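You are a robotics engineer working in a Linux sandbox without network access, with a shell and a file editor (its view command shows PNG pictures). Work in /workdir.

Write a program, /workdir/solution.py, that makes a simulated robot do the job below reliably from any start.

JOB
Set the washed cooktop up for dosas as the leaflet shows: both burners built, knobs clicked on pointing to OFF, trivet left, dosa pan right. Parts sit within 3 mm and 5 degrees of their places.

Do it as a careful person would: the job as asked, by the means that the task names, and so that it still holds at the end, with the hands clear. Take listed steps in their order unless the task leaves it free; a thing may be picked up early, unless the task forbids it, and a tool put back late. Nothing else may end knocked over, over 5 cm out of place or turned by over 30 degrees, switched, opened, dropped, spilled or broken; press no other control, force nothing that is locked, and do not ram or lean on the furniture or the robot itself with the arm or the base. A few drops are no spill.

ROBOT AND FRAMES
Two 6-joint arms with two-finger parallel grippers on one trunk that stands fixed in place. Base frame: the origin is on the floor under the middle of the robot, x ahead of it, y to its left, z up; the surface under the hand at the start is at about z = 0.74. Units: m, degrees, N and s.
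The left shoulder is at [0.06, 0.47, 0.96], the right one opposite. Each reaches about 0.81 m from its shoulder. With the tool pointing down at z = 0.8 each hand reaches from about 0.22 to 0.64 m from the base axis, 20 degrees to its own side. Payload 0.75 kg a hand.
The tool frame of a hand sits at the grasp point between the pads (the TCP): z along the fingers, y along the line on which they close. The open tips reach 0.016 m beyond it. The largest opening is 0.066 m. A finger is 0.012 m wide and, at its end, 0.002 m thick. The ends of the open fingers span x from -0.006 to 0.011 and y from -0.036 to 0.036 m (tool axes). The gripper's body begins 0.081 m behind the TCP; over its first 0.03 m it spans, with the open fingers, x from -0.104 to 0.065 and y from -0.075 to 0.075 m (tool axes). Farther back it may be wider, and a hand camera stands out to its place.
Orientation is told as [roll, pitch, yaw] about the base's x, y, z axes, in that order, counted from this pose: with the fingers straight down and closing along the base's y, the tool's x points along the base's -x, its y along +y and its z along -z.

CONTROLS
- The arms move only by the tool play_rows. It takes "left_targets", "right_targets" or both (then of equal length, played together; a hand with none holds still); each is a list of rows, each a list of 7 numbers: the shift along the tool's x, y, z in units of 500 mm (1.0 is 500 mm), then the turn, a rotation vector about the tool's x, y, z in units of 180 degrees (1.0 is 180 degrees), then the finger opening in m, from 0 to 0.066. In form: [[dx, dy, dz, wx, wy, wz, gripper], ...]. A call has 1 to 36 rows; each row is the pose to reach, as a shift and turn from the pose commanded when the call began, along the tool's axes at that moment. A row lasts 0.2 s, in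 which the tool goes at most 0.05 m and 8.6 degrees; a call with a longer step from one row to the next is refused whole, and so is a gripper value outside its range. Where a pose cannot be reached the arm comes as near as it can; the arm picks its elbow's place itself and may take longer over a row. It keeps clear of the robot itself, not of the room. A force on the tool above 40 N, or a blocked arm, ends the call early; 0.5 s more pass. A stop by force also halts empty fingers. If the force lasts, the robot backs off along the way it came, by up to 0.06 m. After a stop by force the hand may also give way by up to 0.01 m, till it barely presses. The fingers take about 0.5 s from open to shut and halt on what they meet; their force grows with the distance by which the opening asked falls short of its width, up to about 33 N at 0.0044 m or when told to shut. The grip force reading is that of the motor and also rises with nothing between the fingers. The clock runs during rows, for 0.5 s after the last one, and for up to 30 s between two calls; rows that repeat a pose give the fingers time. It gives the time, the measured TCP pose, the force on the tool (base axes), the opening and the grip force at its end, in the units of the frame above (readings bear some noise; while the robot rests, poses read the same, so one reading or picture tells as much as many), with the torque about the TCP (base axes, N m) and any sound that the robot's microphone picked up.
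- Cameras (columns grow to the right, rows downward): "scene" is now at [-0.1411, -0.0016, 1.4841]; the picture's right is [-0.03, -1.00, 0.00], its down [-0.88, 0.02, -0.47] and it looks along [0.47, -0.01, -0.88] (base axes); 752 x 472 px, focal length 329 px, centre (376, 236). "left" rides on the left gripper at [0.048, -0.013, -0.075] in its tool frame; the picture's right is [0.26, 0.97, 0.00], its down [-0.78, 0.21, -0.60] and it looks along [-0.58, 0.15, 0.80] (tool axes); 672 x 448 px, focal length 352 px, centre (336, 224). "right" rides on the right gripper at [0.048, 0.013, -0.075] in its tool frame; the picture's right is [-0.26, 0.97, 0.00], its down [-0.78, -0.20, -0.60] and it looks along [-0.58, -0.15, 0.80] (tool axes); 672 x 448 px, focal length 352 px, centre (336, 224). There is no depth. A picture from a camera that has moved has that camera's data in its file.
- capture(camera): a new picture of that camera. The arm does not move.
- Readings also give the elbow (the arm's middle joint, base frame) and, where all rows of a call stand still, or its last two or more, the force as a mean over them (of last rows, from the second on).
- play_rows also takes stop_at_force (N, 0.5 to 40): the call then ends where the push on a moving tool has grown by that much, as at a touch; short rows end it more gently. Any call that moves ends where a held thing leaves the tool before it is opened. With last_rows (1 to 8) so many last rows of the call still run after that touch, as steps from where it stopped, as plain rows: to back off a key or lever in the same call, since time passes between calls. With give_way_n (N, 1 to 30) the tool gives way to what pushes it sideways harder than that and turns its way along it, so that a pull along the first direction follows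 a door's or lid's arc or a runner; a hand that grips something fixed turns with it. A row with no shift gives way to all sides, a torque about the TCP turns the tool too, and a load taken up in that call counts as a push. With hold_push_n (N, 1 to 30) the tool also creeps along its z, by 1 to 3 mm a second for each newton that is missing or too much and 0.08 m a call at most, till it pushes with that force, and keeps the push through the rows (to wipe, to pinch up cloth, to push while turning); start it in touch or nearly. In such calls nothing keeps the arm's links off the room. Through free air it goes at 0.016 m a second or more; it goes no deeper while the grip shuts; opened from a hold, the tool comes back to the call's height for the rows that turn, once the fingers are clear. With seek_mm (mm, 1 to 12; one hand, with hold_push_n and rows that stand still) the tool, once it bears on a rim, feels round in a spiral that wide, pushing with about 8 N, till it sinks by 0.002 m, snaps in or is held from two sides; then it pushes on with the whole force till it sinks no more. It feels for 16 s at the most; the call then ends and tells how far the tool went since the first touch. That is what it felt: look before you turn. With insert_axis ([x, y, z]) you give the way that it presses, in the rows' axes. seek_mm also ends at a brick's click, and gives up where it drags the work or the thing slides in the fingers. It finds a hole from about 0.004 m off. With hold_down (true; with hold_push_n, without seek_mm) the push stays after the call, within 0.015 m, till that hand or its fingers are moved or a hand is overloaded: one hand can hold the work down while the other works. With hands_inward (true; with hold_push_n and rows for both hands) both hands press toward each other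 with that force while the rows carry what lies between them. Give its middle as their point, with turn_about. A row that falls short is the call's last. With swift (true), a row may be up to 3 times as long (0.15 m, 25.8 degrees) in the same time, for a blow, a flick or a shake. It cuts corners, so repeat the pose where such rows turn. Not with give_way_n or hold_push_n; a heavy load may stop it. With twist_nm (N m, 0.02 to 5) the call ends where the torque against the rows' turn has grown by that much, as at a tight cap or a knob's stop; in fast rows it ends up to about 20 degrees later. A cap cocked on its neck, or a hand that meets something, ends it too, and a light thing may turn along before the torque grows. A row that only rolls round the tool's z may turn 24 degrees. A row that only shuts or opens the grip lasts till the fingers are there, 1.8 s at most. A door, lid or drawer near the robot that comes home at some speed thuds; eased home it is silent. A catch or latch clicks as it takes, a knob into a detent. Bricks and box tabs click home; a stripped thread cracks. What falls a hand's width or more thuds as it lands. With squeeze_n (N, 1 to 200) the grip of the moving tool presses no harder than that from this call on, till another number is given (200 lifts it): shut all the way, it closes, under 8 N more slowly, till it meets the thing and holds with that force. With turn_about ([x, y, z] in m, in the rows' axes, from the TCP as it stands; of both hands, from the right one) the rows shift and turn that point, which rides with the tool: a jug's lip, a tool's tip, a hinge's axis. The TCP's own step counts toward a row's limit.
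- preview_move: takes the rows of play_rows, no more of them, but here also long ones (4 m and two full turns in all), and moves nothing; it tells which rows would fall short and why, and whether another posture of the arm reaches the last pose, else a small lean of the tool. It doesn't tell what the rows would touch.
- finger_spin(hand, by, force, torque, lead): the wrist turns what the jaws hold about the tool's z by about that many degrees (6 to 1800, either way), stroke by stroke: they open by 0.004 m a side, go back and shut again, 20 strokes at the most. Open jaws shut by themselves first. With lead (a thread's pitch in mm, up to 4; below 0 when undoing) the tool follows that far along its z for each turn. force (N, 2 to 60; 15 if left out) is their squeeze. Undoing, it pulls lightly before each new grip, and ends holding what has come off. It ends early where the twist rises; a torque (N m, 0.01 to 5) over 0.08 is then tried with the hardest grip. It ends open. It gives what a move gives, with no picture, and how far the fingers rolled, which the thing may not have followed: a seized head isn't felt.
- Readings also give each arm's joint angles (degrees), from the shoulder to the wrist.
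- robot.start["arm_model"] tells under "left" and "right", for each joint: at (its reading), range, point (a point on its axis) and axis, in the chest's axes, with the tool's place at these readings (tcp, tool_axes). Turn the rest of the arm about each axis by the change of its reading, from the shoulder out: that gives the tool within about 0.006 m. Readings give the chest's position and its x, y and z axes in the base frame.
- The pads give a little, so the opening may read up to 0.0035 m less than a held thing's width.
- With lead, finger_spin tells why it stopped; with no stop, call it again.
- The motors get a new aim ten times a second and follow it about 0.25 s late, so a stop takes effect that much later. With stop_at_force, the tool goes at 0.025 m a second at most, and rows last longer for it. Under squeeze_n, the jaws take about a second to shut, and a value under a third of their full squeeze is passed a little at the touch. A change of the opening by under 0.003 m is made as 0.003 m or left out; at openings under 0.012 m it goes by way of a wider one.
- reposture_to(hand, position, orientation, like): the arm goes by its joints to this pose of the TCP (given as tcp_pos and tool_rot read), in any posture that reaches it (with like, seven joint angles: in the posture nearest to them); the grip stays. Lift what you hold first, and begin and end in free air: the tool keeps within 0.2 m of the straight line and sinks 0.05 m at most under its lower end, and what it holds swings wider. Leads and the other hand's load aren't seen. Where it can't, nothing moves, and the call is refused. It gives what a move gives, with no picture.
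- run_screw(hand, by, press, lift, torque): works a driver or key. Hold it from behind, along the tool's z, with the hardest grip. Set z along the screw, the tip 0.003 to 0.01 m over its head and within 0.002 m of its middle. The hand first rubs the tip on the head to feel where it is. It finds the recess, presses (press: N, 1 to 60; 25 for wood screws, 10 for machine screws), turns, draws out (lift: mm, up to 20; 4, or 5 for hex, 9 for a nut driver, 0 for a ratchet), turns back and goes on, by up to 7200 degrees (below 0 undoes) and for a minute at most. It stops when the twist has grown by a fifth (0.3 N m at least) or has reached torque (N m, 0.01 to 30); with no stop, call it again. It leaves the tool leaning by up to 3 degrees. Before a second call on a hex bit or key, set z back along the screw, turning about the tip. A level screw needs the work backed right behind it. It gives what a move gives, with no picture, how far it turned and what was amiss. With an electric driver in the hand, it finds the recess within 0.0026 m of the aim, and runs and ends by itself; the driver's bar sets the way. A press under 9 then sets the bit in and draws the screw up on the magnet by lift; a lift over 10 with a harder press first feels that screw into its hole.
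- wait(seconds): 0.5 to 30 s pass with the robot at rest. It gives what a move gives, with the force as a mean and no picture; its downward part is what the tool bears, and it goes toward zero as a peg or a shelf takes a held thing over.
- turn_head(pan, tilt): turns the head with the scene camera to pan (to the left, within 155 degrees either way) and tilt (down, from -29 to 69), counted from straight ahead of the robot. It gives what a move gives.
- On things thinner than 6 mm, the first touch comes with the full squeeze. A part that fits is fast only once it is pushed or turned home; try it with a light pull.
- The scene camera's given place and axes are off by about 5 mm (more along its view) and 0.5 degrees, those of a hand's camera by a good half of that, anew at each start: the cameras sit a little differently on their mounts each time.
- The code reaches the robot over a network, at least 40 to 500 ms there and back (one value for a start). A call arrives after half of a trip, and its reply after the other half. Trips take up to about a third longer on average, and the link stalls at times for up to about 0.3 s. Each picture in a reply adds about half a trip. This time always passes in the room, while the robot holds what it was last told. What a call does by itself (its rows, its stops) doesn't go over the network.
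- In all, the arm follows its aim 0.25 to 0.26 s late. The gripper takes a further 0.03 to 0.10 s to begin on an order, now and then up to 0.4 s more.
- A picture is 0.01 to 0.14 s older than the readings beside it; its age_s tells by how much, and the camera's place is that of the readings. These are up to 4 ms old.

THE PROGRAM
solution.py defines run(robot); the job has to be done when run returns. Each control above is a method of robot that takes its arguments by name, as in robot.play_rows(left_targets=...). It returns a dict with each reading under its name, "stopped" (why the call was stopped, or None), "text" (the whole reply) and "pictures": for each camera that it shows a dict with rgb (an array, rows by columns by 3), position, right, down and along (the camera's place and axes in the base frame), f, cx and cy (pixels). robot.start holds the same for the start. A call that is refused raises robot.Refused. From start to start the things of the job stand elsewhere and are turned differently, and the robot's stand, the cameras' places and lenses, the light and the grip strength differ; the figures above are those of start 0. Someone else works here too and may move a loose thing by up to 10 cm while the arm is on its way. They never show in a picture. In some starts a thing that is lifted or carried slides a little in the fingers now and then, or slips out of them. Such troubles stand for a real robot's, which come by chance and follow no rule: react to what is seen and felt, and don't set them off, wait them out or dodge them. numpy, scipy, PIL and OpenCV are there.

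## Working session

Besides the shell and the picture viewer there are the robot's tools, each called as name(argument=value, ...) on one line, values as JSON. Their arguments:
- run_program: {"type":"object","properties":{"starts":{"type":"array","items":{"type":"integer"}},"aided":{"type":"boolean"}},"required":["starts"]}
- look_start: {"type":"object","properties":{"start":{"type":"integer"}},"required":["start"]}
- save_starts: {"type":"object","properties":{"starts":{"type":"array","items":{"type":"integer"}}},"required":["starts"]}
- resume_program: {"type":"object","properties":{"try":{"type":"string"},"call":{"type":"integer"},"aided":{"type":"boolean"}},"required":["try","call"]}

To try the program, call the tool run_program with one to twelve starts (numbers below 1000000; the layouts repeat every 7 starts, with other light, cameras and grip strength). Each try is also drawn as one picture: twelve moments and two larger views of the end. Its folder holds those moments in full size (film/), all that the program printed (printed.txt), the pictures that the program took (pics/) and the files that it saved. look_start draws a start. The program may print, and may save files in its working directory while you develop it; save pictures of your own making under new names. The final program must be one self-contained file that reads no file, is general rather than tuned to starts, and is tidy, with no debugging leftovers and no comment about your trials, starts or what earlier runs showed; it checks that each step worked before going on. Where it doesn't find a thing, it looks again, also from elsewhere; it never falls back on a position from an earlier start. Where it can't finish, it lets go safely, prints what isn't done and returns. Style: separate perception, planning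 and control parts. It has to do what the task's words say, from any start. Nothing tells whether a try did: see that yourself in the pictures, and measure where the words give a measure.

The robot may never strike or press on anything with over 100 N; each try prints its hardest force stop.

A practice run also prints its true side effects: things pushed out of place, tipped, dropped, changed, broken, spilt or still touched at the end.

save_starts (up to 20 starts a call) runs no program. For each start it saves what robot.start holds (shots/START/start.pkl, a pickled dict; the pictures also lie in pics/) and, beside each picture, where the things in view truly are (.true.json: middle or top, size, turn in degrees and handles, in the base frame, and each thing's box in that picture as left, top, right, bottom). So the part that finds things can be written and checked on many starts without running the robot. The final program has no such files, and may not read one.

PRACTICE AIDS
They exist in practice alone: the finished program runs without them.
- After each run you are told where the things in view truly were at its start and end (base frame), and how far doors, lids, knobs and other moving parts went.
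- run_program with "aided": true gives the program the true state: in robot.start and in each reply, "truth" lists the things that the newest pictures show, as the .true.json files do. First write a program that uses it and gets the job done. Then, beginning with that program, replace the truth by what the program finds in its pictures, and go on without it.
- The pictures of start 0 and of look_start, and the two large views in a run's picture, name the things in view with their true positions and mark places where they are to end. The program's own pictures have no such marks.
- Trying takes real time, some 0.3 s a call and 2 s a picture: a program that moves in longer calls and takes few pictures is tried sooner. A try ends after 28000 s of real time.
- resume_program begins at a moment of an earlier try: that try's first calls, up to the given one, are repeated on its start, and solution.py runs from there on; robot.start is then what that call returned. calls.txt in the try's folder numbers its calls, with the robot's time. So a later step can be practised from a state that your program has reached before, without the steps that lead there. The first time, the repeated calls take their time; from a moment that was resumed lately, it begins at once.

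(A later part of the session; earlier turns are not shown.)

```bash
cd /workdir; cat dev/pb_hands.py
```

```text
from pa_looks import *  #dev

# ======================================================================================
# Control 3: taking a part and putting it down with one hand.
# ======================================================================================

HOVER = {Cup: 0.037, Tray: 0.012, Crown: 0.015, Knob: 0.016, Support: 0.014, Trivet: 0.012}
WEIGHT = {Cup: 1.0, Tray: 0.5, Crown: 1.0, Knob: 0.2, Support: 2.3, Trivet: 1.5}
# How far a part shifts and turns in a grip, in mm and degrees about the tool's axes.
PLAY = {Cup: ((1.5, 1.5, 2), (3, 4, 4)), Tray: ((1.5, 0.5, 1.2), (1.2, 3, 3)), Crown: ((1.5, 1.5, 2), (3, 4, 4)),
        Knob: ((1.5, 1, 2), (1.2, 3, 1)), Support: ((1.5, 1.5, 2), (3, 4, 4)), Trivet: ((1.5, 1.5, 1), (1, 1, 1.5))}
DEPTH_ERROR = 0.014  # a support or trivet in the hand is this much farther from the camera than it seems
LIGHT_SQUEEZE, FULL_SQUEEZE = 16, 200
ROCKING_PUSH, KNOB_PUSHES = 9, (16, 23, 28, 33)


class Handler(Crew):
    def confirm(self, arm, part):
        """Makes sure that the part lies where it was thought to, and the same way round."""
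        view, shape = self.snap(arm), part.shape
        if not self.spot(view, part):
            self.miss(part)
            raise Setback(f"the {shape.name} is not where it was")
        if shape.period == 360:
            found = sight(view, shape, part.pose, self.world.mask_for(view, part), head_start=shape.least_lead)
            if abs(wrap(yaw_of(found.pose) - yaw_of(part.pose))) > 20:
                self.world.put(part, found.pose, leeway(shape, (4, 4, 1), 0.5, 4))
                self.spot(view, part)
                raise Setback(f"the {shape.name} is turned another way")

    def approach(self, arm, part, grip):
        """Comes to a stop just short of the grip, looking at the part on the way."""
        def stance(back):
            return backed(part.pose @ grip.taking[0], back)

        relief = Relief(self.world, [part])
        backs = [back for back in (FAR, 0.08) if joint_margin(arm.hand.joints_for(stance(back))) > 0
                 and all(room(relief, stance(share * back), OPEN) > 0.005 for share in (1, 0.7))]
        arm.opening = OPEN if backs else grip.opening
        for back in backs[:1]:
            self.travel(arm, stance(back))
            self.confirm(arm, part)
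            arm.opening = grip.opening
            arm.glide(stance(NEAR), CARRY)
        if not backs:
            self.travel(arm, stance(NEAR))
        self.confirm(arm, part)
        if np.isinf(stance_cost(arm.hand, Relief(self.world, [part]), part.pose @ grip.taking, grip.opening)):
            raise Setback("there is no room for the grip")
        arm.settle(stance(NEAR), FINGERTIP, tolerance=1.5 * MM)

    def reach_in(self, arm, tool):
        """Goes down to a grip. Fingers that have sunk too deep could hook the part, so they are drawn up again."""
        arm.glide(shifted(tool, -1.5 * MM * UP), SLOW, free=False)
        if (arm.tool - tool)[2, 3] < -4 * MM:
            log("SETBACK too deep", (arm.tool - tool)[2, 3] / MM)  #dev
            arm.settle(tool, FINGERTIP, tolerance=2.5 * MM, height_tolerance=3 * MM)
        log("at grip", difference(tool, arm.tool) / U6, "dz", (arm.tool - tool)[2, 3] / MM)  #dev
        if difference(tool, arm.tool)[2] < -4.5 * MM:
            raise Setback("the fingers have met something")

    def holds(self, arm, grip):
        """Whether the fingers are shut on the part, and it hasn't swung round between them since."""
        fits = abs(arm.gap - grip.width) < min(6 * MM, 0.5 * grip.width)
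        return arm.opening == 0 and fits and arm.gap > arm.first_gap - 2.5 * MM

    def check_hold(self, arm, grip):
        if not self.holds(arm, grip):
            raise Setback("the grip doesn't hold")

    def rock(self, arm, part, grip):
        """Grips lightly with the fingertips pressed on the table, and rocks through the grip's poses."""
        self.reach_in(arm, part.pose @ grip.taking[0])
        arm.load = -ROCKING_PUSH
        arm.glide(shifted(part.pose @ grip.taking[0], -2 * MM * UP), CREEP, free=False)
        arm.set_opening(0, rows=6, squeeze_n=LIGHT_SQUEEZE)
        log("rock from", difference(part.pose @ grip.taking[0], arm.tool) / U6, arm.gap / MM)  #dev
        self.check_hold(arm, grip)
        start = shifted(arm.tool, -MM * UP) @ inverse(grip.taking[0])
        arm.follow([leg_through(arm.hand, start @ grip.taking)], 1.5 * CREEP, free=False)
        log("rocked", difference(part.pose @ grip.taking[-1], arm.tool) / U6, arm.gap / MM)  #dev

    def take(self, arm, part, grip):
        world = self.world
        self.approach(arm, part, grip)
        log_truth(self, part, "before")  #dev
        if len(grip.taking) > 1:
            self.rock(arm, part, grip)
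            held = inverse(grip.holding)
        else:
            self.reach_in(arm, part.pose @ grip.taking[0])
            held = inverse(arm.tool) @ part.pose @ grip.taking[0] @ inverse(grip.holding)
        arm.set_opening(0, rows=4, squeeze_n=FULL_SQUEEZE)
        log("gap", arm.gap / MM, self.link.readings[arm.name + "_gripper_force"])  #dev
        self.check_hold(arm, grip)
        aside = way_out(Relief(world, [part]), part.shape, part.pose)
        part.shape, part.fallen = part.shape.guises[0], False
        world.put(part, held, slack(held, *PLAY[type(part.shape)]), arm.hand)
        arm.load = WEIGHT[type(part.shape)]
        log("aside", aside / MM)  #dev
        steps = [0 * UP, EASE, aside + 2 * MM * UP, aside + 0.028 * UP]
        arm.follow([leg_through(arm.hand, [shifted(arm.tool, step) for step in steps])], SLOW)
        self.check_hold(arm, grip)
        self.spot(self.snap(arm), part)
        log("gap", arm.gap / MM, "in hand", difference(inverse(grip.holding), part.pose) / U6, self.link.readings[arm.name + "_contact_force"])  #dev
        log_truth(self, part, "lifted")  #dev

    def look(self, arm, part):
        return self.spot(self.get_bearings(arm), part)

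    def put(self, arm, part, seat, grip):
        """Brings the held part to a seat (in the cooktop's frame) and lets go of it."""
        world, kind = self.world, type(part.shape)
        touching = seat @ grip.leaving[0] @ inverse(grip.holding)

        def stance(height):
            return shifted(world.cooktop.pose @ touching, height * UP) @ inverse(part.pose)

        self.travel(arm, stance(HOVER[kind] + 0.02), carried=part, pace=CARRY)
        world.loosen(part, slack(part.pose, (1, 0.3, 0.7), (0.5, 0.75 * PLAY[kind][1][1], 0.5)))
        self.look(arm, part)
        log("gap", arm.gap / MM, "in hand", difference(inverse(grip.holding), part.pose) / U6, self.link.readings[arm.name + "_contact_force"])  #dev
        arm.glide(stance(HOVER[kind]), SLOW)
        world.loosen(part, slack(part.pose, 0.3, 0.3))
        self.look(arm, part)
        self.check_hold(arm, grip)
        log_truth(self, part, "hover")  #dev
        if kind is Knob and abs(seat[0, 3] - Cooktop.DIAL_X) < MM:
            self.thread(arm, part, stance, grip)
            self.click(arm, part, KNOB_PUSHES if grip.width < 0.02 else ())
        elif kind in (Support, Trivet):
            sight = stance(0)[:3, :3] @ (part.pose - arm.hand.mount)[:3, 3]
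            self.lay(arm, part, shifted(stance(0), -DEPTH_ERROR * sight * [1, 1, 0]))
        else:
            self.land(arm, part, stance, grip)
        self.snap(arm); log_truth(self, part, "down")  #dev
        self.let_go(arm, part, seat, grip)

    def land(self, arm, part, stance, grip):
        kind = type(part.shape)
        arm.settle(stance(HOVER[kind]), part.pose[:3, 3])
        landing = stance(-2 * MM) @ inverse(grip.leaving[0]) @ grip.leaving
        arm.follow([leg_through(arm.hand, [arm.tool, *landing])], SLOW if kind is Cup else CREEP, free=False)
        log("down", (arm.tool @ part.pose - landing[-1] @ part.pose)[:3, 3] / MM - 2 * UP, difference(landing[-1], arm.tool)[3:] / DEG, self.link.readings[arm.name + "_contact_force"])  #dev
        if (arm.tool @ part.pose - landing[-1] @ part.pose)[2, 3] > 9 * MM:
            raise Setback(f"the {part.shape.name} doesn't go down")
        arm.relax()

    def lay(self, arm, part, tool, height=2.5 * MM):
        """Holds the part true just over its seat, so that it settles straight down when the fingers open."""
        target = shifted(tool, height * UP)
        arm.glide(target, CREEP, free=False)
        arm.settle(target, part.pose[:3, 3], tolerance=0.7 * MM, height_tolerance=2 * MM, tries=6)
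        log("laid", (arm.tool @ part.pose - tool @ part.pose)[:3, 3] / MM, difference(tool, arm.tool)[3:] / DEG)  #dev

    def thread(self, arm, knob, stance, grip):
        """Lowers a knob over its spindle, trying again a little to each side if need be, and turns it true."""
        for aside in (0 * UP, 0 * UP, *rim_points(2.2 * MM, 0, 6, arc=(0, 300))):
            arm.settle(shifted(stance(HOVER[Knob]), aside), knob.pose[:3, 3], tolerance=0.6 * MM)
            self.link.sounds = ""
            arm.glide(shifted(stance(7 * MM), aside), CREEP, free=False)
            arm.load = -4
            arm.glide(shifted(stance(2 * MM), aside), CREEP, free=False)
            log("thread", (arm.tool @ knob.pose - stance(0) @ knob.pose)[:3, 3] / MM, yaw_of(arm.tool @ inverse(stance(0))), self.link.readings[arm.name + "_contact_force"])  #dev
            on_spindle = (arm.tool @ knob.pose - stance(0) @ knob.pose)[2, 3] < 6.5 * MM
            if not on_spindle:
                log("SETBACK in thread", aside / MM)  #dev
                arm.load = 0.0
                arm.glide(shifted(stance(HOVER[Knob]), aside), CREEP)
            self.world.loosen(knob, slack(knob.pose, 0.7, (0.7, 2, 0.7)))
            self.look(arm, knob)
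            if on_spindle:
                return self.turn_true(arm, knob, stance(0) @ knob.pose)
            self.check_hold(arm, grip)
        raise Setback("the knob doesn't go onto its spindle")

    def turn_true(self, arm, knob, goal):
        """Turns a knob about its spindle until it points as the goal does."""
        for _ in range(3):
            where = arm.tool @ knob.pose
            angle = wrap(yaw_of(goal) - yaw_of(where))
            log("turn true", angle, self.link.readings[arm.name + "_wrist_torque"])  #dev
            if abs(angle) < 1:
                return
            arm.glide(hinge(where[:3, 3], rot_z(angle)) @ arm.tool, CREEP, free=False)

    def click(self, arm, knob, pushes):
        """Pushes a knob down, harder each time, until it is heard to snap on."""
        def snapped():
            return "snap" in self.link.sounds or "click" in self.link.sounds

        tool = arm.tool
        for push in pushes:
            if not snapped():
                arm.load = -push
                arm.glide(shifted(tool, -MM * UP), CREEP, free=False)
                self.link.call("wait", seconds=0.5)
                log("press", push, (arm.tool - tool)[:3, 3] / MM, self.link.readings[arm.name + "_contact_force"], self.link.sounds)  #dev
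        arm.relax()
        if snapped():
            self.clicked.add(knob)

    def let_go(self, arm, part, seat, grip):
        self.expect_at(part, seat)
        arm.set_opening(grip.opening, rows=4, squeeze_n=FULL_SQUEEZE)
        arm.load = 0.0
        arm.glide(backed(arm.tool, NEAR), SLOW)

    def expect_at(self, part, seat):
        self.world.put(part, self.world.cooktop.pose @ seat, leeway(part.shape, (3, 3, 0.6), 0.6, 3))

    def adjust(self, arm, part, seat, grip):
        """Corrects a part by what it was seen to be off from above. The slanting view from the grip is less true,
        so it only tells how far the part has been moved since."""
        world, kind = self.world, type(part.shape)
        correction = world.cooktop.pose @ seat @ inverse(part.pose)
        self.approach(arm, part, grip)
        self.reach_in(arm, part.pose @ grip.holding)
        world.loosen(part, leeway(part.shape, 2, 1, 1))
        self.spot(self.snap(arm), part)
        goal, held = correction @ part.pose, inverse(arm.tool) @ part.pose
        log_truth(self, part, "before")  #dev
        arm.set_opening(0, rows=4, squeeze_n=FULL_SQUEEZE)
        self.check_hold(arm, grip)
        world.put(part, held, slack(held, *PLAY[kind]), arm.hand)
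        if kind is not Knob:
            arm.load = WEIGHT[kind]
            arm.glide(shifted(arm.tool, 5 * MM * UP), CREEP, free=False)
        self.spot(self.snap(arm), part)
        log("gap", arm.gap / MM, "moved in hand", difference(held, part.pose) / U6); log_truth(self, part, "lifted")  #dev
        if kind is Knob:
            self.link.sounds = ""
            self.turn_true(arm, part, goal)
            self.click(arm, part, KNOB_PUSHES)
        else:
            self.lay(arm, part, goal @ inverse(part.pose), 1.5 * MM)
        self.snap(arm); log_truth(self, part, "down")  #dev
        self.let_go(arm, part, seat, grip)

    def reach_into_well(self, arm, tool, opening):
        """Goes by the cooktop alone, as a tray is not seen well from close by."""
        arm.opening = opening
        self.travel(arm, backed(self.world.cooktop.pose @ tool, NEAR))
        self.get_bearings(arm)
        arm.settle(backed(self.world.cooktop.pose @ tool, NEAR), FINGERTIP)
        self.reach_in(arm, self.world.cooktop.pose @ tool)

    def reseat(self, arm, tray, seat, grip):
        """Lifts a tray out of its well and lays it in again, without turning it."""
        self.reach_into_well(arm, seat @ grip.taking[0], grip.opening)
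        arm.set_opening(0, rows=4, squeeze_n=FULL_SQUEEZE)
        log("gap", arm.gap / MM, "well"); self.snap(arm); log_truth(self, tray, "gripped")  #dev
        self.check_hold(arm, grip)
        landing = self.world.cooktop.pose @ seat @ grip.leaving
        over = shifted(landing[0], EASE)
        arm.follow([leg_through(arm.hand, [arm.tool, raised(arm.hand, arm.tool, over[2, 3]), over])], SLOW)
        arm.settle(over, FINGERTIP)
        log("gap", arm.gap / MM, "over"); self.snap(arm); log_truth(self, tray, "over")  #dev
        arm.follow([leg_through(arm.hand, [arm.tool, *landing])], CREEP, free=False)
        log("gap", arm.gap / MM, "down"); self.snap(arm); log_truth(self, tray, "down")  #dev
        self.let_go(arm, tray, seat, grip)

    def centre(self, arm, tray, seat, grip):
        """Pushes a tray to the middle of its well, backward and then forward, with the open fingers in its hole."""
        off = (inverse(self.world.cooktop.pose) @ tray.pose - seat)[:3, 3] * [1, 1, 0]
        aimed = shifted(seat, -0.25 * off)

        def stance(shift=0):
            return self.world.cooktop.pose @ aimed @ shifted(grip.holding, shift)

        self.reach_into_well(arm, aimed @ grip.holding, OPEN)
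        ahead = unit((grip.taking[1] - grip.taking[0])[:3, 3])
        for way, spare in ((-ahead, 0), (ahead, MM)):
            for share in (0.7, 0.9, 1, 1):
                here = inverse(self.world.cooktop.pose @ aimed) @ arm.tool
                gone, stroke = (here - grip.holding)[:3, 3], centring_stroke(here, way) - spare
                if stroke > 0.8 * MM:
                    level = shifted(here, -gone[2] / 2 * UP)
                    arm.glide(stance((gone @ way + share * (centring_stroke(level, way) - spare)) * way + gone[2] / 2 * UP), CREEP)
                here = inverse(self.world.cooktop.pose @ aimed) @ arm.tool; log("stroke", way @ ahead, "spare", centring_stroke(here, way) / MM, "along", (here - grip.holding)[:3, 3] @ ahead / MM, "aside", (here - grip.holding)[:3, 3] @ np.cross(UP, ahead) / MM, "z", (here - grip.holding)[2, 3] / MM)  #dev
            self.snap(arm); log_truth(self, tray, "stroke"); log("ahead", ahead, "seat", (self.world.cooktop.pose @ seat)[:3, 3] / MM)  #dev
        arm.glide(stance(), CREEP)
        arm.glide(backed(stance(), NEAR), SLOW)
        self.expect_at(tray, seat)

    def back_off(self, arm):
        """Opens the hand, after lowering what it still holds onto whatever is under it, and draws it back."""
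        for part in self.world.parts:
            if part.holder is arm.hand:
                if arm.gap > 2 * MM:
                    drop = Relief(self.world).above(apply(arm.tool @ part.pose, part.shape.skin), 0).min()
                    with suppress(Setback):
                        arm.glide(shifted(arm.tool, -max(drop, 0) * UP), SLOW, free=False)
                part.pose = arm.tool @ part.pose
                self.miss(part, fallen=True)
        arm.load, arm.bias = 0.0, np.zeros(6)
        gripped = arm.opening == 0
        if gripped:
            arm.set_opening(max(arm.gap + 0.014, arm.former_opening), rows=4, squeeze_n=FULL_SQUEEZE)
        if gripped or Relief(self.world).above(apply(arm.tool, FINGERTIP), 0.03) < 0.02:
            with suppress(Setback):
                arm.glide(backed(arm.tool, NEAR + 0.005), SLOW)
```

```bash
cd /workdir; cat dev/pc_pan.py; cat dev/p8b_pan.py
```

```text
from pb_hands import *  #dev

# ======================================================================================
# Control 4: moving the pan.
# ======================================================================================

PAN_SHARES = {"left": 8.9, "right": 6.1}  # N, of its weight
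PAN_PLAY = spread((6, 6, 3), (3, 2, 4))  # in the fingers
LANDING_DRIFT = np.array([1.1 * MM, 0, 0])  # it comes to rest this much farther away than it seems to hover


def borne_pose(holds):
    """Where the pan is by the arms that hold it: their grips fix a line in it, their turns the roll about that."""
    inner, outer = (np.array([apply(tool, FINGERTIP) for tool in tools])
                    for tools in (holds.values(), [arm.tool for arm in holds]))
    axes = Rotation.from_matrix([(arm.tool @ inverse(hold))[:3, :3] for arm, hold in holds.items()]).mean().as_matrix()
    axes = turn(np.cross(unit(axes @ (inner[1] - inner[0])), unit(outer[1] - outer[0]))) @ axes
    return pose(outer.mean(0) - axes @ inner.mean(0), axes)


class PanHandler(Handler):
    def expect_pan(self, pan, where, shift_mm=6, turn_deg=3):
        self.world.put(pan, where, spread(shift_mm, turn_deg))

    def spot_pan(self, view, pan):
        """Its outline half fits at several poses close together, so the best of those is taken."""
        as_expected = self.world.match(view, pan)
        self.world.loosen(pan, PAN_PLAY)
        if self.world.match(view, pan) < as_expected + 0.06:
            self.world.loosen(pan, -PAN_PLAY)
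        return self.world.observe(view, pan)

    def choose_ear(self, pan, yaw):
        """Both ears look alike: counts the one that lies nearer to this yaw as the pan's x."""
        if abs(wrap(yaw_of(pan.pose) - yaw)) > 90:
            self.world.put(pan, pan.pose @ flat_pose(0, 0, 0, 180), leeway(pan.shape, (1, 1, 1), 0.5, 1))

    def drag(self, arm, pan, grip, path):
        """Leads the pan over the table by its rim. Where it is seen to lag, the hand aims farther."""
        self.approach(arm, pan, grip)
        self.reach_in(arm, pan.pose @ grip.holding)
        arm.set_opening(0, rows=4, squeeze_n=FULL_SQUEEZE)
        log("rim gap", arm.gap / MM)  #dev
        self.check_hold(arm, grip)
        hold, goal = inverse(pan.pose) @ arm.tool, path[-1]
        path = [pan.pose, *path[1:]]
        for _ in range(3):
            arm.follow([leg_through(arm.hand, [arm.tool] + [step @ hold for step in path[1:]])], 1.5 * SLOW, free=False)
            self.check_hold(arm, grip)
            end = arm.tool @ inverse(hold)
            self.world.put(pan, flat_pose(*end[:2, 3], pan.pose[2, 3], yaw_of(end)), leeway(pan.shape, (8, 8, 1), 0.5, 5))
            seen = self.spot(self.snap(arm), pan)
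            log("wanted", goal[:3, 3] / MM, yaw_of(goal), "got", pan.pose[:3, 3] / MM, yaw_of(pan.pose), seen); log_truth(self, pan, "dragged")  #dev
            lag = (goal - pan.pose)[:3, 3] * [1, 1, 0]
            if not seen or norm(lag) < 7 * MM or not at_launch(self.world, goal):
                break
            path = sliding(end, shifted(path[-1], lag))
        arm.relax()
        self.world.loosen(pan, leeway(pan.shape, (3, 3, 0.1), 0.1, 3))
        arm.set_opening(grip.opening)
        arm.glide(backed(arm.tool, NEAR), CARRY)
        self.verify(pan)

    def fetch(self, arm, pan):
        """Drags the pan to the mouth of the lane."""
        for _ in range(6):
            self.choose_ear(pan, LAUNCH_YAW / 2)
            log("pan at", pan.pose[:3, 3] / MM, yaw_of(pan.pose)); log_truth(self, pan, "fetch")  #dev
            if at_launch(self.world, pan.pose):
                return
            plan = plan_drag(self.world, pan)
            if plan is None:
                break
            self.drag(arm, pan, *plan)
        raise Setback("the pan can't be brought within reach of both hands")

    def lead_ear(self, arm, steps):
        for load, stage in groupby(steps, key=lambda step: step[0]):
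            arm.load = load
            tools = [tool for _, tool in stage]
            arm.follow([leg_through(arm.hand, [arm.tool, *tools])], SLOW, free=False)
            log("reared", arm.gap / MM, (arm.tool - tools[-1])[:3, 3] / MM, difference(tools[-1], arm.tool)[3:] / DEG, self.link.readings[arm.name + "_contact_force"])  #dev
            self.check_pinches(arm)

    def pinch_ear(self, arm, pan, grip):
        self.approach(arm, pan, grip)
        arm.glide(pan.pose @ grip.taking[0], SLOW, free=False)
        log("at ear", difference(pan.pose @ grip.taking[0], arm.tool) / U6)  #dev
        arm.set_opening(0, rows=6, squeeze_n=FULL_SQUEEZE)
        log("ear gap", arm.gap / MM)  #dev
        self.check_pinches(arm)

    def pinch_rim(self, arm, pan):
        """Pinches the rim of the pan that the other hand holds, after a look from where its outline shows well."""
        def stance(back):
            return backed(pan.pose @ RIM_GRIP.holding, back)

        arm.opening = OPEN
        if lean_of(pan.pose) > 30:
            for tool in viewpoints(arm.hand, Relief(self.world), pan.pose[:3, 3], 0.36, 55, -150)[:20:7]:
                self.take_route(arm, tool)
                if self.spot_pan(self.get_bearings(arm), pan):
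                    break
            else:
                raise Setback("the pan is not where it should stand")
            log_truth(self, pan, "vantage")  #dev
        self.take_route(arm, stance(FAR if lean_of(pan.pose) > 30 else NEAR))
        arm.opening = RIM_GRIP.opening
        arm.glide(stance(NEAR), SLOW)
        self.spot_pan(self.snap(arm), pan)
        log_truth(self, pan, "join")  #dev
        arm.glide(stance(0.025), SLOW)
        arm.settle(stance(0.025), FINGERTIP, tolerance=1.5 * MM)
        arm.glide(stance(0), SLOW, free=False)
        log("at rim", difference(stance(0), arm.tool) / U6)  #dev
        arm.set_opening(0, rows=4, squeeze_n=FULL_SQUEEZE)
        log("rim gap", arm.gap / MM)  #dev
        self.check_hold(arm, RIM_GRIP)

    def stand_up(self, pan):
        """Stands the pan in the lane, with both hands on it. If that fails, it is laid down again where it was."""
        left, right = self.arms
        self.pinch_ear(right, pan, WEDGED_PINCH)
        steps = plan_rearing(self.world, pan)
        try:
            self.lead_ear(right, steps[1:])
            self.expect_pan(pan, right.tool @ inverse(EAR_PINCH.holding), 7, 5)
            self.link.capture("scene"); log_truth(self, pan, "reared"); checkpoint(self)  #dev
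            for tries_left in (2, 1, 0):
                try:
                    return self.pinch_rim(left, pan)
                except Setback as setback:
                    log("SETBACK in join", setback)  #dev
                    if left.opening == 0:
                        left.set_opening(RIM_GRIP.opening)
                    left.glide(backed(left.tool, NEAR), SLOW)
                    self.world.loosen(pan, spread(5, 3))
                    if not tries_left:
                        raise
        except Setback:
            self.miss(pan)
            if right.gap > 2 * MM:
                self.lead_ear(right, steps[nearest([tool for _, tool in steps], right.tool)::-1])
            raise

    def check_pinches(self, *arms):
        if min(arm.gap for arm in arms) < 2 * MM:
            raise Setback("the pan is not between the fingers")

    def holds_on(self, pan):
        return {arm: inverse(pan.pose) @ arm.tool for arm in self.arms}

    def take_weight(self, pan, *shares):
        holds = self.holds_on(pan)
        for share in shares:
            for arm in self.arms:
                arm.load = share * PAN_SHARES[arm.name]
            follow({arm: [np.array([arm.joints] * 2)] for arm in self.arms}, CREEP, free=False)
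        self.expect_pan(pan, borne_pose(holds), 1, 0.7)
        log_truth(self, pan, "weight")  #dev

    def bearing_leg(self, arm, tools):
        """A stretched arm under load reads a large force when its elbow works against its shoulder, and the
        shoulder is too weak to lift. So it makes a short move up with the elbow, and down with the shoulder."""
        leg = leg_through(arm.hand, [arm.tool, *tools])
        if leg is not None and leg[0, ELBOW] < STRETCHED and np.ptp(leg[:, ELBOW]) < 7:
            sparing_elbow = with_joint_at_rest(arm.hand, leg, ELBOW)
            sinks = sparing_elbow[-1, SHOULDER] > leg[0, SHOULDER]
            return sparing_elbow if sinks else with_joint_at_rest(arm.hand, leg, SHOULDER)
        return leg

    def bear(self, pan, path, pace, free=True):
        """Moves the pan through these poses with both hands; after a stop it goes on from where it is."""
        holds = self.holds_on(pan)
        for tries_left in range(4, -1, -1):
            try:
                follow({arm: [self.bearing_leg(arm, [step @ hold for step in path])] for arm, hold in holds.items()},
                       pace, free=free)
                break
            except Setback:
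                self.check_pinches(*self.arms)
                path = path[nearest(path, borne_pose(holds)):]
                if not tries_left:
                    raise
        for arm, hold in holds.items(): log("  borne", arm.name, arm.gap / MM, (apply(arm.tool, FINGERTIP) - apply(path[-1] @ hold, FINGERTIP)) / MM, difference(path[-1] @ hold, arm.tool)[3:] / DEG, self.link.readings[arm.name + "_contact_force"], arm.joints.round(), arm.bias)  #dev
        self.check_pinches(*self.arms)
        turned = norm(difference(pan.pose, path[-1])[3:]) / DEG
        self.expect_pan(pan, borne_pose(holds), 1 + turned / 40, (1.5 + turned / 25, 0.7, 0.7))
        self.watch(pan)

    def watch(self, pan):
        """Looks at the pan in the hands, through the left camera and from the head."""
        log_truth(self, pan, "by hands")  #dev
        self.spot_pan(self.snap(self.arms[0]), pan)
        log_truth(self, pan, "by left")  #dev
        if lean_of(pan.pose) < 30:
            view = self.world.view(self.link.capture("scene"), self.world.head)
            self.world.observe(view, self.world.cooktop)
            self.world.observe(view, pan)
            log_truth(self, pan, "by scene")  #dev

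    def set_down(self, pan, goal):
        """Brings the pan true just over its goal and lowers it, until it is seen to sit there; then lets go."""
        def miss(height):
            found = difference(shifted(goal, height * UP), pan.pose)
            log("miss", height / MM, found / U6)  #dev
            return found

        goal = shifted(goal, -LANDING_DRIFT)
        for _ in range(3):
            for _ in range(5):
                self.bear(pan, [shifted(goal, 6 * MM * UP)], CREEP)
                off = miss(6 * MM)
                if norm(off[:2]) < 1.2 * MM and abs(off[2]) < 3 * MM and norm(off[3:]) < 1.5 * DEG:
                    break
            for depth in (1.5 * MM, 3 * MM, 4 * MM):
                self.bear(pan, [shifted(goal, -depth * UP)], CREEP, free=False)
                if miss(0)[2] < 1.5 * MM and lean_of(pan.pose) < 1:
                    break
            if norm(miss(0)[:2]) < 1.6 * MM:
                break
        for arm in self.arms:
            arm.bias = np.zeros(6)
        self.take_weight(pan, 0.5, 0)
        self.link.capture("scene"); log_truth(self, pan, "rest")  #dev
        for arm, grip in zip(self.arms, (RIM_GRIP, EAR_PINCH)):
            arm.opening = grip.opening
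        play({arm: [arm.aim] * 3 for arm in self.arms})
        self.world.put(pan, flat_pose(*pan.pose[:2, 3], goal[2, 3], yaw_of(pan.pose)), leeway(pan.shape, (3, 3, 0.6), 0.6, 3))
        for arm in self.arms:
            arm.glide(backed(arm.tool, NEAR), SLOW)

    def abandon(self, pan):
        """Lowers the pan onto whatever is under it, as far as the hands still have it."""
        holds = {arm: hold for arm, hold in self.holds_on(pan).items() if arm.opening == 0 and arm.gap > 2 * MM}
        drop = Relief(self.world, [pan]).above(apply(pan.pose, pan.shape.skin), 0).min()
        with suppress(Setback):
            if holds and drop > 0:
                path = [shifted(pan.pose, -height * UP) for height in stepped(0, drop, 5)]
                follow({arm: [leg_through(arm.hand, [arm.tool] + [step @ hold for step in path])]
                        for arm, hold in holds.items()}, SLOW, free=False)
        self.miss(pan)

    def move_pan(self, pan, goal):
        self.fetch(self.arms[1], pan)
        checkpoint(self)  #dev
        self.stand_up(pan)
        checkpoint(self)  #dev
        try:
            self.take_weight(pan, 0.35, 0.7, 1)
            for path in plan_carry(pan, goal):
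                self.bear(pan, path, 0.7 * SLOW)
            checkpoint(self)  #dev
            self.set_down(pan, goal)
        except Setback:
            self.abandon(pan)
            raise

    def adjust_pan(self, pan, goal):
        """Takes the pan up from its support again, to correct it by what it was seen to be off from above."""
        left, right = self.arms
        self.choose_ear(pan, yaw_of(goal))
        correction = goal @ inverse(pan.pose)
        self.pinch_ear(right, pan, EAR_PINCH)
        self.pinch_rim(left, pan)
        self.world.loosen(pan, leeway(pan.shape, (2, 2, 0.5), 0.5, 1))
        self.watch(pan)
        goal = flat_pose(*(correction @ pan.pose)[:2, 3], goal[2, 3], yaw_of(correction @ pan.pose))
        self.take_weight(pan, 0.5, 1)
        self.bear(pan, [shifted(pan.pose, 8 * MM * UP)], CREEP)
        self.set_down(pan, goal)
from p8_grips import *  #dev

# ======================================================================================
# Planning 3: the pan. It takes two hands to bear it, but it lies where only the right one reaches.
# So that hand drags it to the mouth of the lane in front of the cooktop, stands it on its rim and
# pushes it up the lane, the table bearing it all the while. Then both hands lift it.
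# The pan's x points to the ear that the right hand pinches.
# ======================================================================================

LANE_MOUTH = (PLATFORM[:, 0].max() + 0.155, -0.52)
LAUNCH_YAW, LANE_YAW, MEETING_Y = -73, -83, -0.16
RIM_GRIPS = grips((112, 0, 14.5), 90, 4.7, 15, (0, -15, 15, -30, 30), lean=47, depth=8)
RIM_GRIP = grips((112, 0, 14.5), 90, 5.3, 24, (-3,), lean=56, depth=11)[0].turned(205)
WEDGE = 35


def ear_pinch(wedge):
    """The tool's pose for pinching the ear from its side. While the pan lies flat the hand has to come from
    above, with the ear wedged aslant between the fingers; it squares up as the pan is stood on its rim."""
    square = rot_y(-3.4) @ rot_z(200) @ rot_x(90)
    axes, overlap = square @ rot_x(wedge), 0.032
    gap = overlap * math.tan(wedge * DEG) + 0.004 / math.cos(wedge * DEG)
    edge = np.array([0.15, 0, 0.0205]) - 0.021 * square[:, 2]
    return pose(edge + axes @ ((0, gap / 2, overlap) - FINGERTIP), axes)


EAR_PINCH = Grip([ear_pinch(0)], ear_pinch(0), [ear_pinch(0)], 4.5 * MM, 18 * MM, 0.0)
WEDGED_PINCH = replace(EAR_PINCH, taking=[ear_pinch(WEDGE)], opening=34 * MM)


def launch_pose(world):
    return flat_pose(*LANE_MOUTH, world.table_height, LAUNCH_YAW)


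def at_launch(world, where):
    miss = difference(launch_pose(world), where)
    return norm(miss[:2]) < 0.018 and abs(miss[5]) < 10 * DEG


def sliding(*corners):
    """Flat poses close together, from each of these to the next."""
    path = [corners[0]]
    for first, last in zip(corners, corners[1:]):
        shift, swing = (last - first)[:3, 3], wrap(yaw_of(last) - yaw_of(first))
        path += [flat_pose(*(first[:3, 3] + share * shift), yaw_of(first) + share * swing)
                 for share in stepped(0, 1, 1 + int(norm(shift) / 0.03 + abs(swing) / 12))]
    return path


def reach_along(hand, relief, path, grip):
    """For how many of the pan's poses the hand can keep a grip, and at what cost."""
    cost, count = stance_cost(hand, relief, [path[0] @ grip.holding], grip.opening), 0
    while np.isfinite(cost) and count < len(path):
        tool = path[count] @ grip.holding
        if joint_margin(hand.joints_for(tool)) < 3 or room(relief, tool, grip.opening) < 0.01:
            break
        count += 1
    for count in range(count, 1, -1):
        tools = [step @ grip.holding for step in path[:count]]
        last = stance_cost(hand, relief, tools[-1:], grip.opening)
        if np.isfinite(last) and leg_through(hand, tools) is not None:
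            return count, grip.cost + cost + last
    return 0, np.inf


def plan_drag(world, pan):
    """The grip on the rim and the pan's path that bring it nearest to the lane's mouth."""
    relief, hand, goal = Relief(world, [pan]), world.hands["right"], launch_pose(world)
    x, y, z = goal[:3, 3]
    wide = [flat_pose(x + 0.08, y - 0.02, z, yaw_of(end)) for end in (pan.pose, goal)]
    aside = shifted(pan.pose, (0, -0.05, 0))
    for corners in ([], wide, [aside, *wide]) if pan.pose[0, 3] < x + 0.06 else (wide, [aside, *wide]):
        path = sliding(pan.pose, *corners, goal)
        if any(relief.above(apply(step, pan.shape.skin), 0.005).min() < -0.004 for step in path[1:]):
            continue
        options = [grip.turned(angle) for angle in range(0, 360, 15) if abs(wrap(angle, 180)) > 25 for grip in RIM_GRIPS]
        reaches = [reach_along(hand, relief, path, grip) for grip in options]
        best = min(range(len(options)), key=lambda index: reaches[index][1] - 2 * reaches[index][0]
                   - 20 * (reaches[index][0] == len(path)))
        if reaches[best][0]:
            return options[best], path[:reaches[best][0]]
    return None


def attitude(yaw, pitch, roll):
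    """The pan's axes with the pinched ear raised by `pitch` and the side toward the hand by `roll`."""
    return rot_z(yaw) @ rot_y(-pitch) @ rot_x(-roll)


def standing(shape, x, y, floor, *angles):
    """The pan's pose with its lowest point at the height `floor`."""
    axes = attitude(*angles)
    return pose((x, y, floor - (shape.skin @ axes[2]).min()), axes)


def rolled(shape, start, floor, attitudes):
    """The pan's poses as it rolls through these attitudes without sliding."""
    path = [start]
    for axes in attitudes:
        low = shape.skin[np.argmin(shape.skin @ (axes + path[-1][:3, :3])[2])]
        x, y, _ = apply(path[-1], low) - axes @ low
        path.append(pose((x, y, floor - (shape.skin @ axes[2]).min()), axes))
    return path[1:]


def stepped(first, last, count):
    return np.linspace(first, last, count + 1)[1:]


def plan_rearing(world, pan):
    """The load on the hand and its pose, for each step of standing the pan on its rim and pushing it up the lane."""
    corners = ((0, 0), (20, 20), (45, 45), (45, 88), (-10, 88))
    here, yaw = pan.pose, yaw_of(pan.pose)
    steps = [(0.0, here @ ear_pinch(WEDGE))]
    for first, last, load in zip(corners, corners[1:], (6.5, 6.0, 2.0, 0.0)):
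        angles = stepped(first, last, 10)
        path = rolled(pan.shape, here, world.table_height, [attitude(yaw, *pair) for pair in angles])
        steps += [(load, step @ ear_pinch(max(WEDGE - roll, 0))) for step, (_, roll) in zip(path, angles)]
        here = path[-1]
    lane = (PLATFORM[:, 0].max() + apply(world.cooktop.pose, (Cooktop.FRONT, 0, 0))[0]) / 2 - 0.01
    path = [standing(pan.shape, x, y, world.table_height, heading, *corners[-1])
            for x, y, heading in stepped((*here[:2, 3], yaw), (lane, MEETING_Y, LANE_YAW), 16)]
    return steps + [(-3.0, step @ EAR_PINCH.holding) for step in path]


def plan_carry(pan, goal):
    """The pan's poses from the lane to a place over its goal: up, and then across while it is levelled."""
    yaw, pitch, roll = Rotation.from_matrix(pan.pose[:3, :3]).as_euler("ZYX", degrees=True) * [1, -1, -1]
    first = np.array([*pan.pose[:2, 3], apply(pan.pose, pan.shape.skin)[:, 2].min(), yaw, pitch, roll])
    last = np.array([*goal[:2, 3], goal[2, 3] + 0.03, yaw_of(goal), 0, 0])
    lifted = np.r_[first[:2], last[2] + 0.006, (first[3:] * 4 + last[3:]) / 5]
    return [[standing(pan.shape, *step) for step in stepped(a, b, 12)] for a, b in ((first, lifted), (lifted, last))]


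def nearest(poses, here):
    return int(np.argmin([norm(difference(here, other) * np.repeat([1, 0.15], 3)) for other in poses]))
```

```bash
cd /workdir; sed -n 715,812p runs/077_start61/log.txt | grep -v "settle\|sighting\|short" | cut -c1-260; sed -n 420,430p runs/077_start61/calls.txt | cut -c1-200; ls runs/077_start61
```

```text
[369 1031s] TRUTH left Trivet [585.  85. 866.] z [861. 870.] yaw -90 tilt 0 | est-true [ 1.77 -0.65  3.2 ] dyaw -0.0424 lean 0.126
[369 1031s] CHECKPOINT 369
[369 1031s] pan at [ 623.68 -471.2   741.94] -6.49
[369 1031s] TRUTH fetch Pan [ 624. -470.  753.] z [740. 766.] yaw -6 tilt 0 | est-true [-0.33 -1.19  1.94] dyaw -0.486 lean 0.0612
[372 1042s]   fit right dosa pan  OK sup 0.87 len 127 sur 1.08 [-0.22 -0.51 -0.57 -0.29 -0.13  0.08] sd [0.69 0.52 0.52 0.1  0.14 0.35]
[374 1046s]   fit right dosa pan  OK sup 0.815 len 100 sur 0.534 [-0.05 -0.29  0.12 -0.02 -0.01 -0.01] sd [0.67 0.41 0.45 0.12 0.13 0.29]
[376 1052s] at grip [-1.16 -0.51  0.38  0.36 -0.2   0.05] dz -0.626
[377 1054s] rim gap 4.5
[379 1061s]   fit right dosa pan  OK sup 0.775 len 62 sur 0.437 [-0.55 -0.43 -0.12 -0.23 -0.02 -0.  ] sd [1.23 1.05 0.89 0.25 0.26 5.  ]
[379 1061s] wanted [ 420.   -540.    742.09] -28.7 got [ 421.34 -542.3   741.64] -28.6 True
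[379 1061s] TRUTH dragged Pan [ 422. -540.  753.] z [740. 766.] yaw -28 tilt 0 | est-true [-0.64 -2.26  1.64] dyaw -0.635 lean 0.193
[384 1073s]   fit right cooktop  BAD sup 0.105 len 4 sur 0.292 [ 0.05 -0.19 -0.38 -0.04 -0.01  0.  ] sd [1.39 0.74 1.33 0.16 0.17 0.16]
[384 1073s]   fit right dosa pan  OK sup 0.96 len 301 sur 0.91 [-0.35  2.14 -0.04  0.23  0.07  0.68] sd [0.14 0.06 0.12 0.13 0.2  0.04]
[384 1073s] pan at [ 421.92 -540.63  741.55] -28
[384 1073s] TRUTH fetch Pan [ 422. -540.  753.] z [740. 766.] yaw -28 tilt 0 | est-true [-0.07 -0.62  1.55] dyaw 0.0375 lean 0.049
[386 1078s]   fit right dosa pan  OK sup 0.788 len 151 sur 1.19 [ 0.49 -0.32 -0.35 -0.21 -0.01  0.05] sd [0.22 0.5  0.27 0.09 0.08 0.1 ]
[387 1082s] at grip [ 0.09 -2.19  1.07  0.26 -0.07 -0.03] dz -2.33
[388 1084s] rim gap 4.5
[390 1091s]   fit right dosa pan  OK sup 0.81 len 62 sur 1.32 [ 7.03  6.44 -0.37 -0.2   0.17 -0.  ] sd [0.83 1.33 0.88 0.3  0.17 5.  ]
[390 1091s] wanted [ 340.   -520.    741.98] -73 got [ 352.85 -528.23  741.05] -73.8 True
[390 1091s] TRUTH dragged Pan [ 354. -528.  753.] z [740. 766.] yaw -79 tilt 0 | est-true [-1.11 -0.26  1.05] dyaw 5.21 lean 0.235
[392 1094s]   fit right dosa pan  OK sup 0.768 len 62 sur 1.74 [ 9.86  9.46 -0.15 -0.08  0.18 -0.01] sd [0.89 1.32 0.89 0.3  0.19 5.  ]
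[392 1094s] wanted [ 340.   -520.    741.98] -73 got [ 344.   -524.5   740.81] -74.2 True
[392 1094s] TRUTH dragged Pan [ 345. -525.  753.] z [740. 766.] yaw -81 tilt 0 | est-true [-0.97  0.46  0.81] dyaw 6.83 lean 0.221
[397 1106s]   fit right cooktop  BAD sup 0 len 0 sur 0 [0. 0. 0. 0. 0. 0.] sd [1.49 0.99 1.65 0.18 0.18 0.16]
[397 1106s]   fit right dosa pan  OK sup 0.901 len 297 sur 1.29 [ 0.09  0.73  0.36 -0.01 -0.03 -6.96] sd [0.15 0.14 0.12 0.28 0.26 0.11]
[397 1106s] pan at [ 344.59 -524.37  741.04] -81.1
[397 1106s] TRUTH fetch Pan [ 345. -525.  753.] z [740. 766.] yaw -81 tilt 0 | est-true [-0.39  0.59  1.04] dyaw -0.122 lean 0.212
[397 1106s] CHECKPOINT 397
[399 1111s]   fit right dosa pan  OK sup 0.925 len 97 sur 1.11 [ 1.01 -0.78  0.05 -0.03 -0.07 -0.02] sd [0.17 0.68 0.59 0.19 0.2  0.2 ]
[401 1115s]   fit right dosa pan  OK sup 0.915 len 118 sur 1.48 [ 0.09 -0.34  0.55  0.03 -0.13  0.  ] sd [0.14 0.31 0.42 0.13 0.17 0.18]
[402 1119s] at ear [-0.42 -1.93 -5.33 -0.19 -0.22  0.12]
[403 1121s] ear gap 20.2
[404 1126s] reared 6.7 [ 2.85 -1.17  4.67] [-1.14 -0.79  0.79] [0.2, -0.1, -5.3]
[405 1132s] reared 4.2 [1.11 0.41 0.98] [-0.38 -0.03 -0.21] [1.1, -0.8, -5.0]
[406 1138s] reared 5 [ 0.41  3.24 -1.12] [-0.11  0.38  0.03] [-0.3, 1.5, -4.6]
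[407 1146s] reared 5 [ 2.49  5.77 -0.19] [ 0.    0.45 -0.85] [-1.9, 4.9, -1.0]
[409 1158s] reared 5.6 [ 7.09 -6.49  2.22] [-1.46 -0.7  -0.34] [0.7, -5.4, 7.3]
[410 1158s] TRUTH reared Pan [ 300. -158.  860.] z [ 710. 1011.] yaw -86 tilt 79 | est-true [-5.87 -6.59  7.39] dyaw 11.6 lean 86.6
[410 1158s] CHECKPOINT 410
[412 1166s]   fit left cooktop  OK sup 0.94 len 160 sur 0.726 [ 0.07 -0.23 -0.23  0.03 -0.01 -0.  ] sd [0.05 0.13 0.44 0.1  0.11 0.03]
[412 1166s]   fit left dosa pan  OK sup 0.776 len 191 sur 2.96 [ 2.62 14.08  7.08  8.79  3.51  0.34] sd [0.86 0.68 0.57 0.12 0.12 0.2 ]
[412 1166s] TRUTH vantage Pan [ 300. -158.  861.] z [ 709. 1012.] yaw -86 tilt 79 | est-true [ 1.8  -7.39 -5.83] dyaw 7.6 lean 78.5
[415 1176s]   fit left dosa pan  OK sup 0.776 len 159 sur 2.31 [-11.73  -3.47   3.36  -0.61  -0.42  -1.64] sd [0.7  0.21 0.18 0.06 0.08 0.14]
[415 1176s] TRUTH join Pan [ 300. -158.  861.] z [ 709. 1012.] yaw -86 tilt 79 | est-true [3.75 4.06 0.15] dyaw 6.35 lean 79
[417 1182s] at rim [ 0.39 -1.77  0.07  0.26  0.13 -0.08]
[418 1184s] rim gap 5.6
[418 1184s] CHECKPOINT 418
[421 1190s] TRUTH weight Pan [ 297. -157.  862.] z [ 710. 1013.] yaw -84 tilt 80 | est-true [4.86 3.22 0.78] dyaw 5.88 lean 78.6
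[422 1197s]   borne left 7 [5.83 1.02 0.97] [-0.25 -0.71 -1.35] [1.8, 0.4, -9.7] [ 56.  22.  69.  43.  63. -72.] [ 0.36  0.01 -0.04 -0.4   0.19 -0.03]
[422 1197s]   borne right 4.2 [-0.64  1.55  3.27] [-0.18  0.29 -0.8 ] [-2.0, 0.1, -3.4] [ 14. -20. 127.  33.  57.  69.] [-0.01  0.05 -0.01  0.11  0.24 -0.09]
[422 1197s] TRUTH by hands Pan [ 301. -154.  981.] z [ 843. 1119.] yaw -82 tilt 69 | est-true [ 2.77  1.67 33.11] dyaw 3.47 lean 63.8
[423 1197s]   fit left dosa pan  OK sup 0.645 len 107 sur 2.52 [-5.67 -8.26 -2.73 -5.5  -1.4   2.57] sd [1.2  0.48 0.17 0.09 0.11 0.22]
[423 1197s] TRUTH by left Pan [ 301. -154.  981.] z [ 843. 1119.] yaw -82 tilt 69 | est-true [-3.44  6.56 38.73] dyaw 7.43 lean 69
[424 1205s] STOP play_rows stopped in row 29 (left hand): the held thing left the tool; the commanded pose is now the measured one
[427 1212s] STOP play_rows stopped in row 21 (right hand): the force on the tool passed its limit at 40 N (the readings are from after the stop); the commanded pose is now the measured one
[428 1214s] MISSING dosa pan [ 285.5  -148.82 1015.08]
[428 1214s] SETBACK the pan is not between the fingers
[435 1238s]   fit right cooktop  OK sup 0.783 len 58 sur 0.597 [-0.38  0.04 -0.44 -0.02  0.05  0.02] sd [0.32 0.32 0.68 0.12 0.13 0.09]
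[435 1238s]   fit right dosa pan  OK sup 0.91 len 260 sur 1.16 [-0.02  0.05  0.16 -0.38 -0.31 -0.01] sd [0.1  0.11 0.49 0.21 0.18 0.04]
[435 1238s] found Pan [252.59 -31.82 742.02] 97.6 0.44 2.03 False
[435 1238s] pan at [252.59 -31.82 742.02] -82.4
[435 1238s] TRUTH fetch Pan [250. -32. 753.] z [740. 766.] yaw -82 tilt 0 | est-true [2.52 0.1  2.02] dyaw -0.373 lean 0.44
[435 1238s] SETBACK the pan can't be brought within reach of both hands
[435 1238s] pan at [252.59 -31.82 742.02] -82.4
[435 1238s] TRUTH fetch Pan [250. -32. 753.] z [740. 766.] yaw -82 tilt 0 | est-true [2.52 0.1  2.02] dyaw -0.373 lean 0.44
[435 1238s] SETBACK the pan can't be brought within reach of both hands
[435 1238s] pan at [252.59 -31.82 742.02] -82.4
[435 1238s] TRUTH fetch Pan [250. -32. 753.] z [740. 766.] yaw -82 tilt 0 | est-true [2.52 0.1  2.02] dyaw -0.373 lean 0.44
420 1188.1 s play_rows
421 1190.1 s play_rows
422 1197.0 s play_rows
423 1197.4 s capture
424 1204.9 s play_rows
425 1206.0 s reposture_to
426 1207.1 s reposture_to
427 1212.3 s play_rows
428 1213.5 s reposture_to
429 1215.5 s play_rows
430 1218.8 s play_rows
calls.txt
film
film.png
log.pkl
log.txt
pics
printed.txt
solution.py
start.pkl
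state_033.pkl
state_058.pkl
state_080.pkl
state_104.pkl
state_128.pkl
state_149.pkl
state_171.pkl
state_220.pkl
state_246.pkl
state_287.pkl
state_327.pkl
state_369.pkl
state_397.pkl
state_410.pkl
state_418.pkl
```

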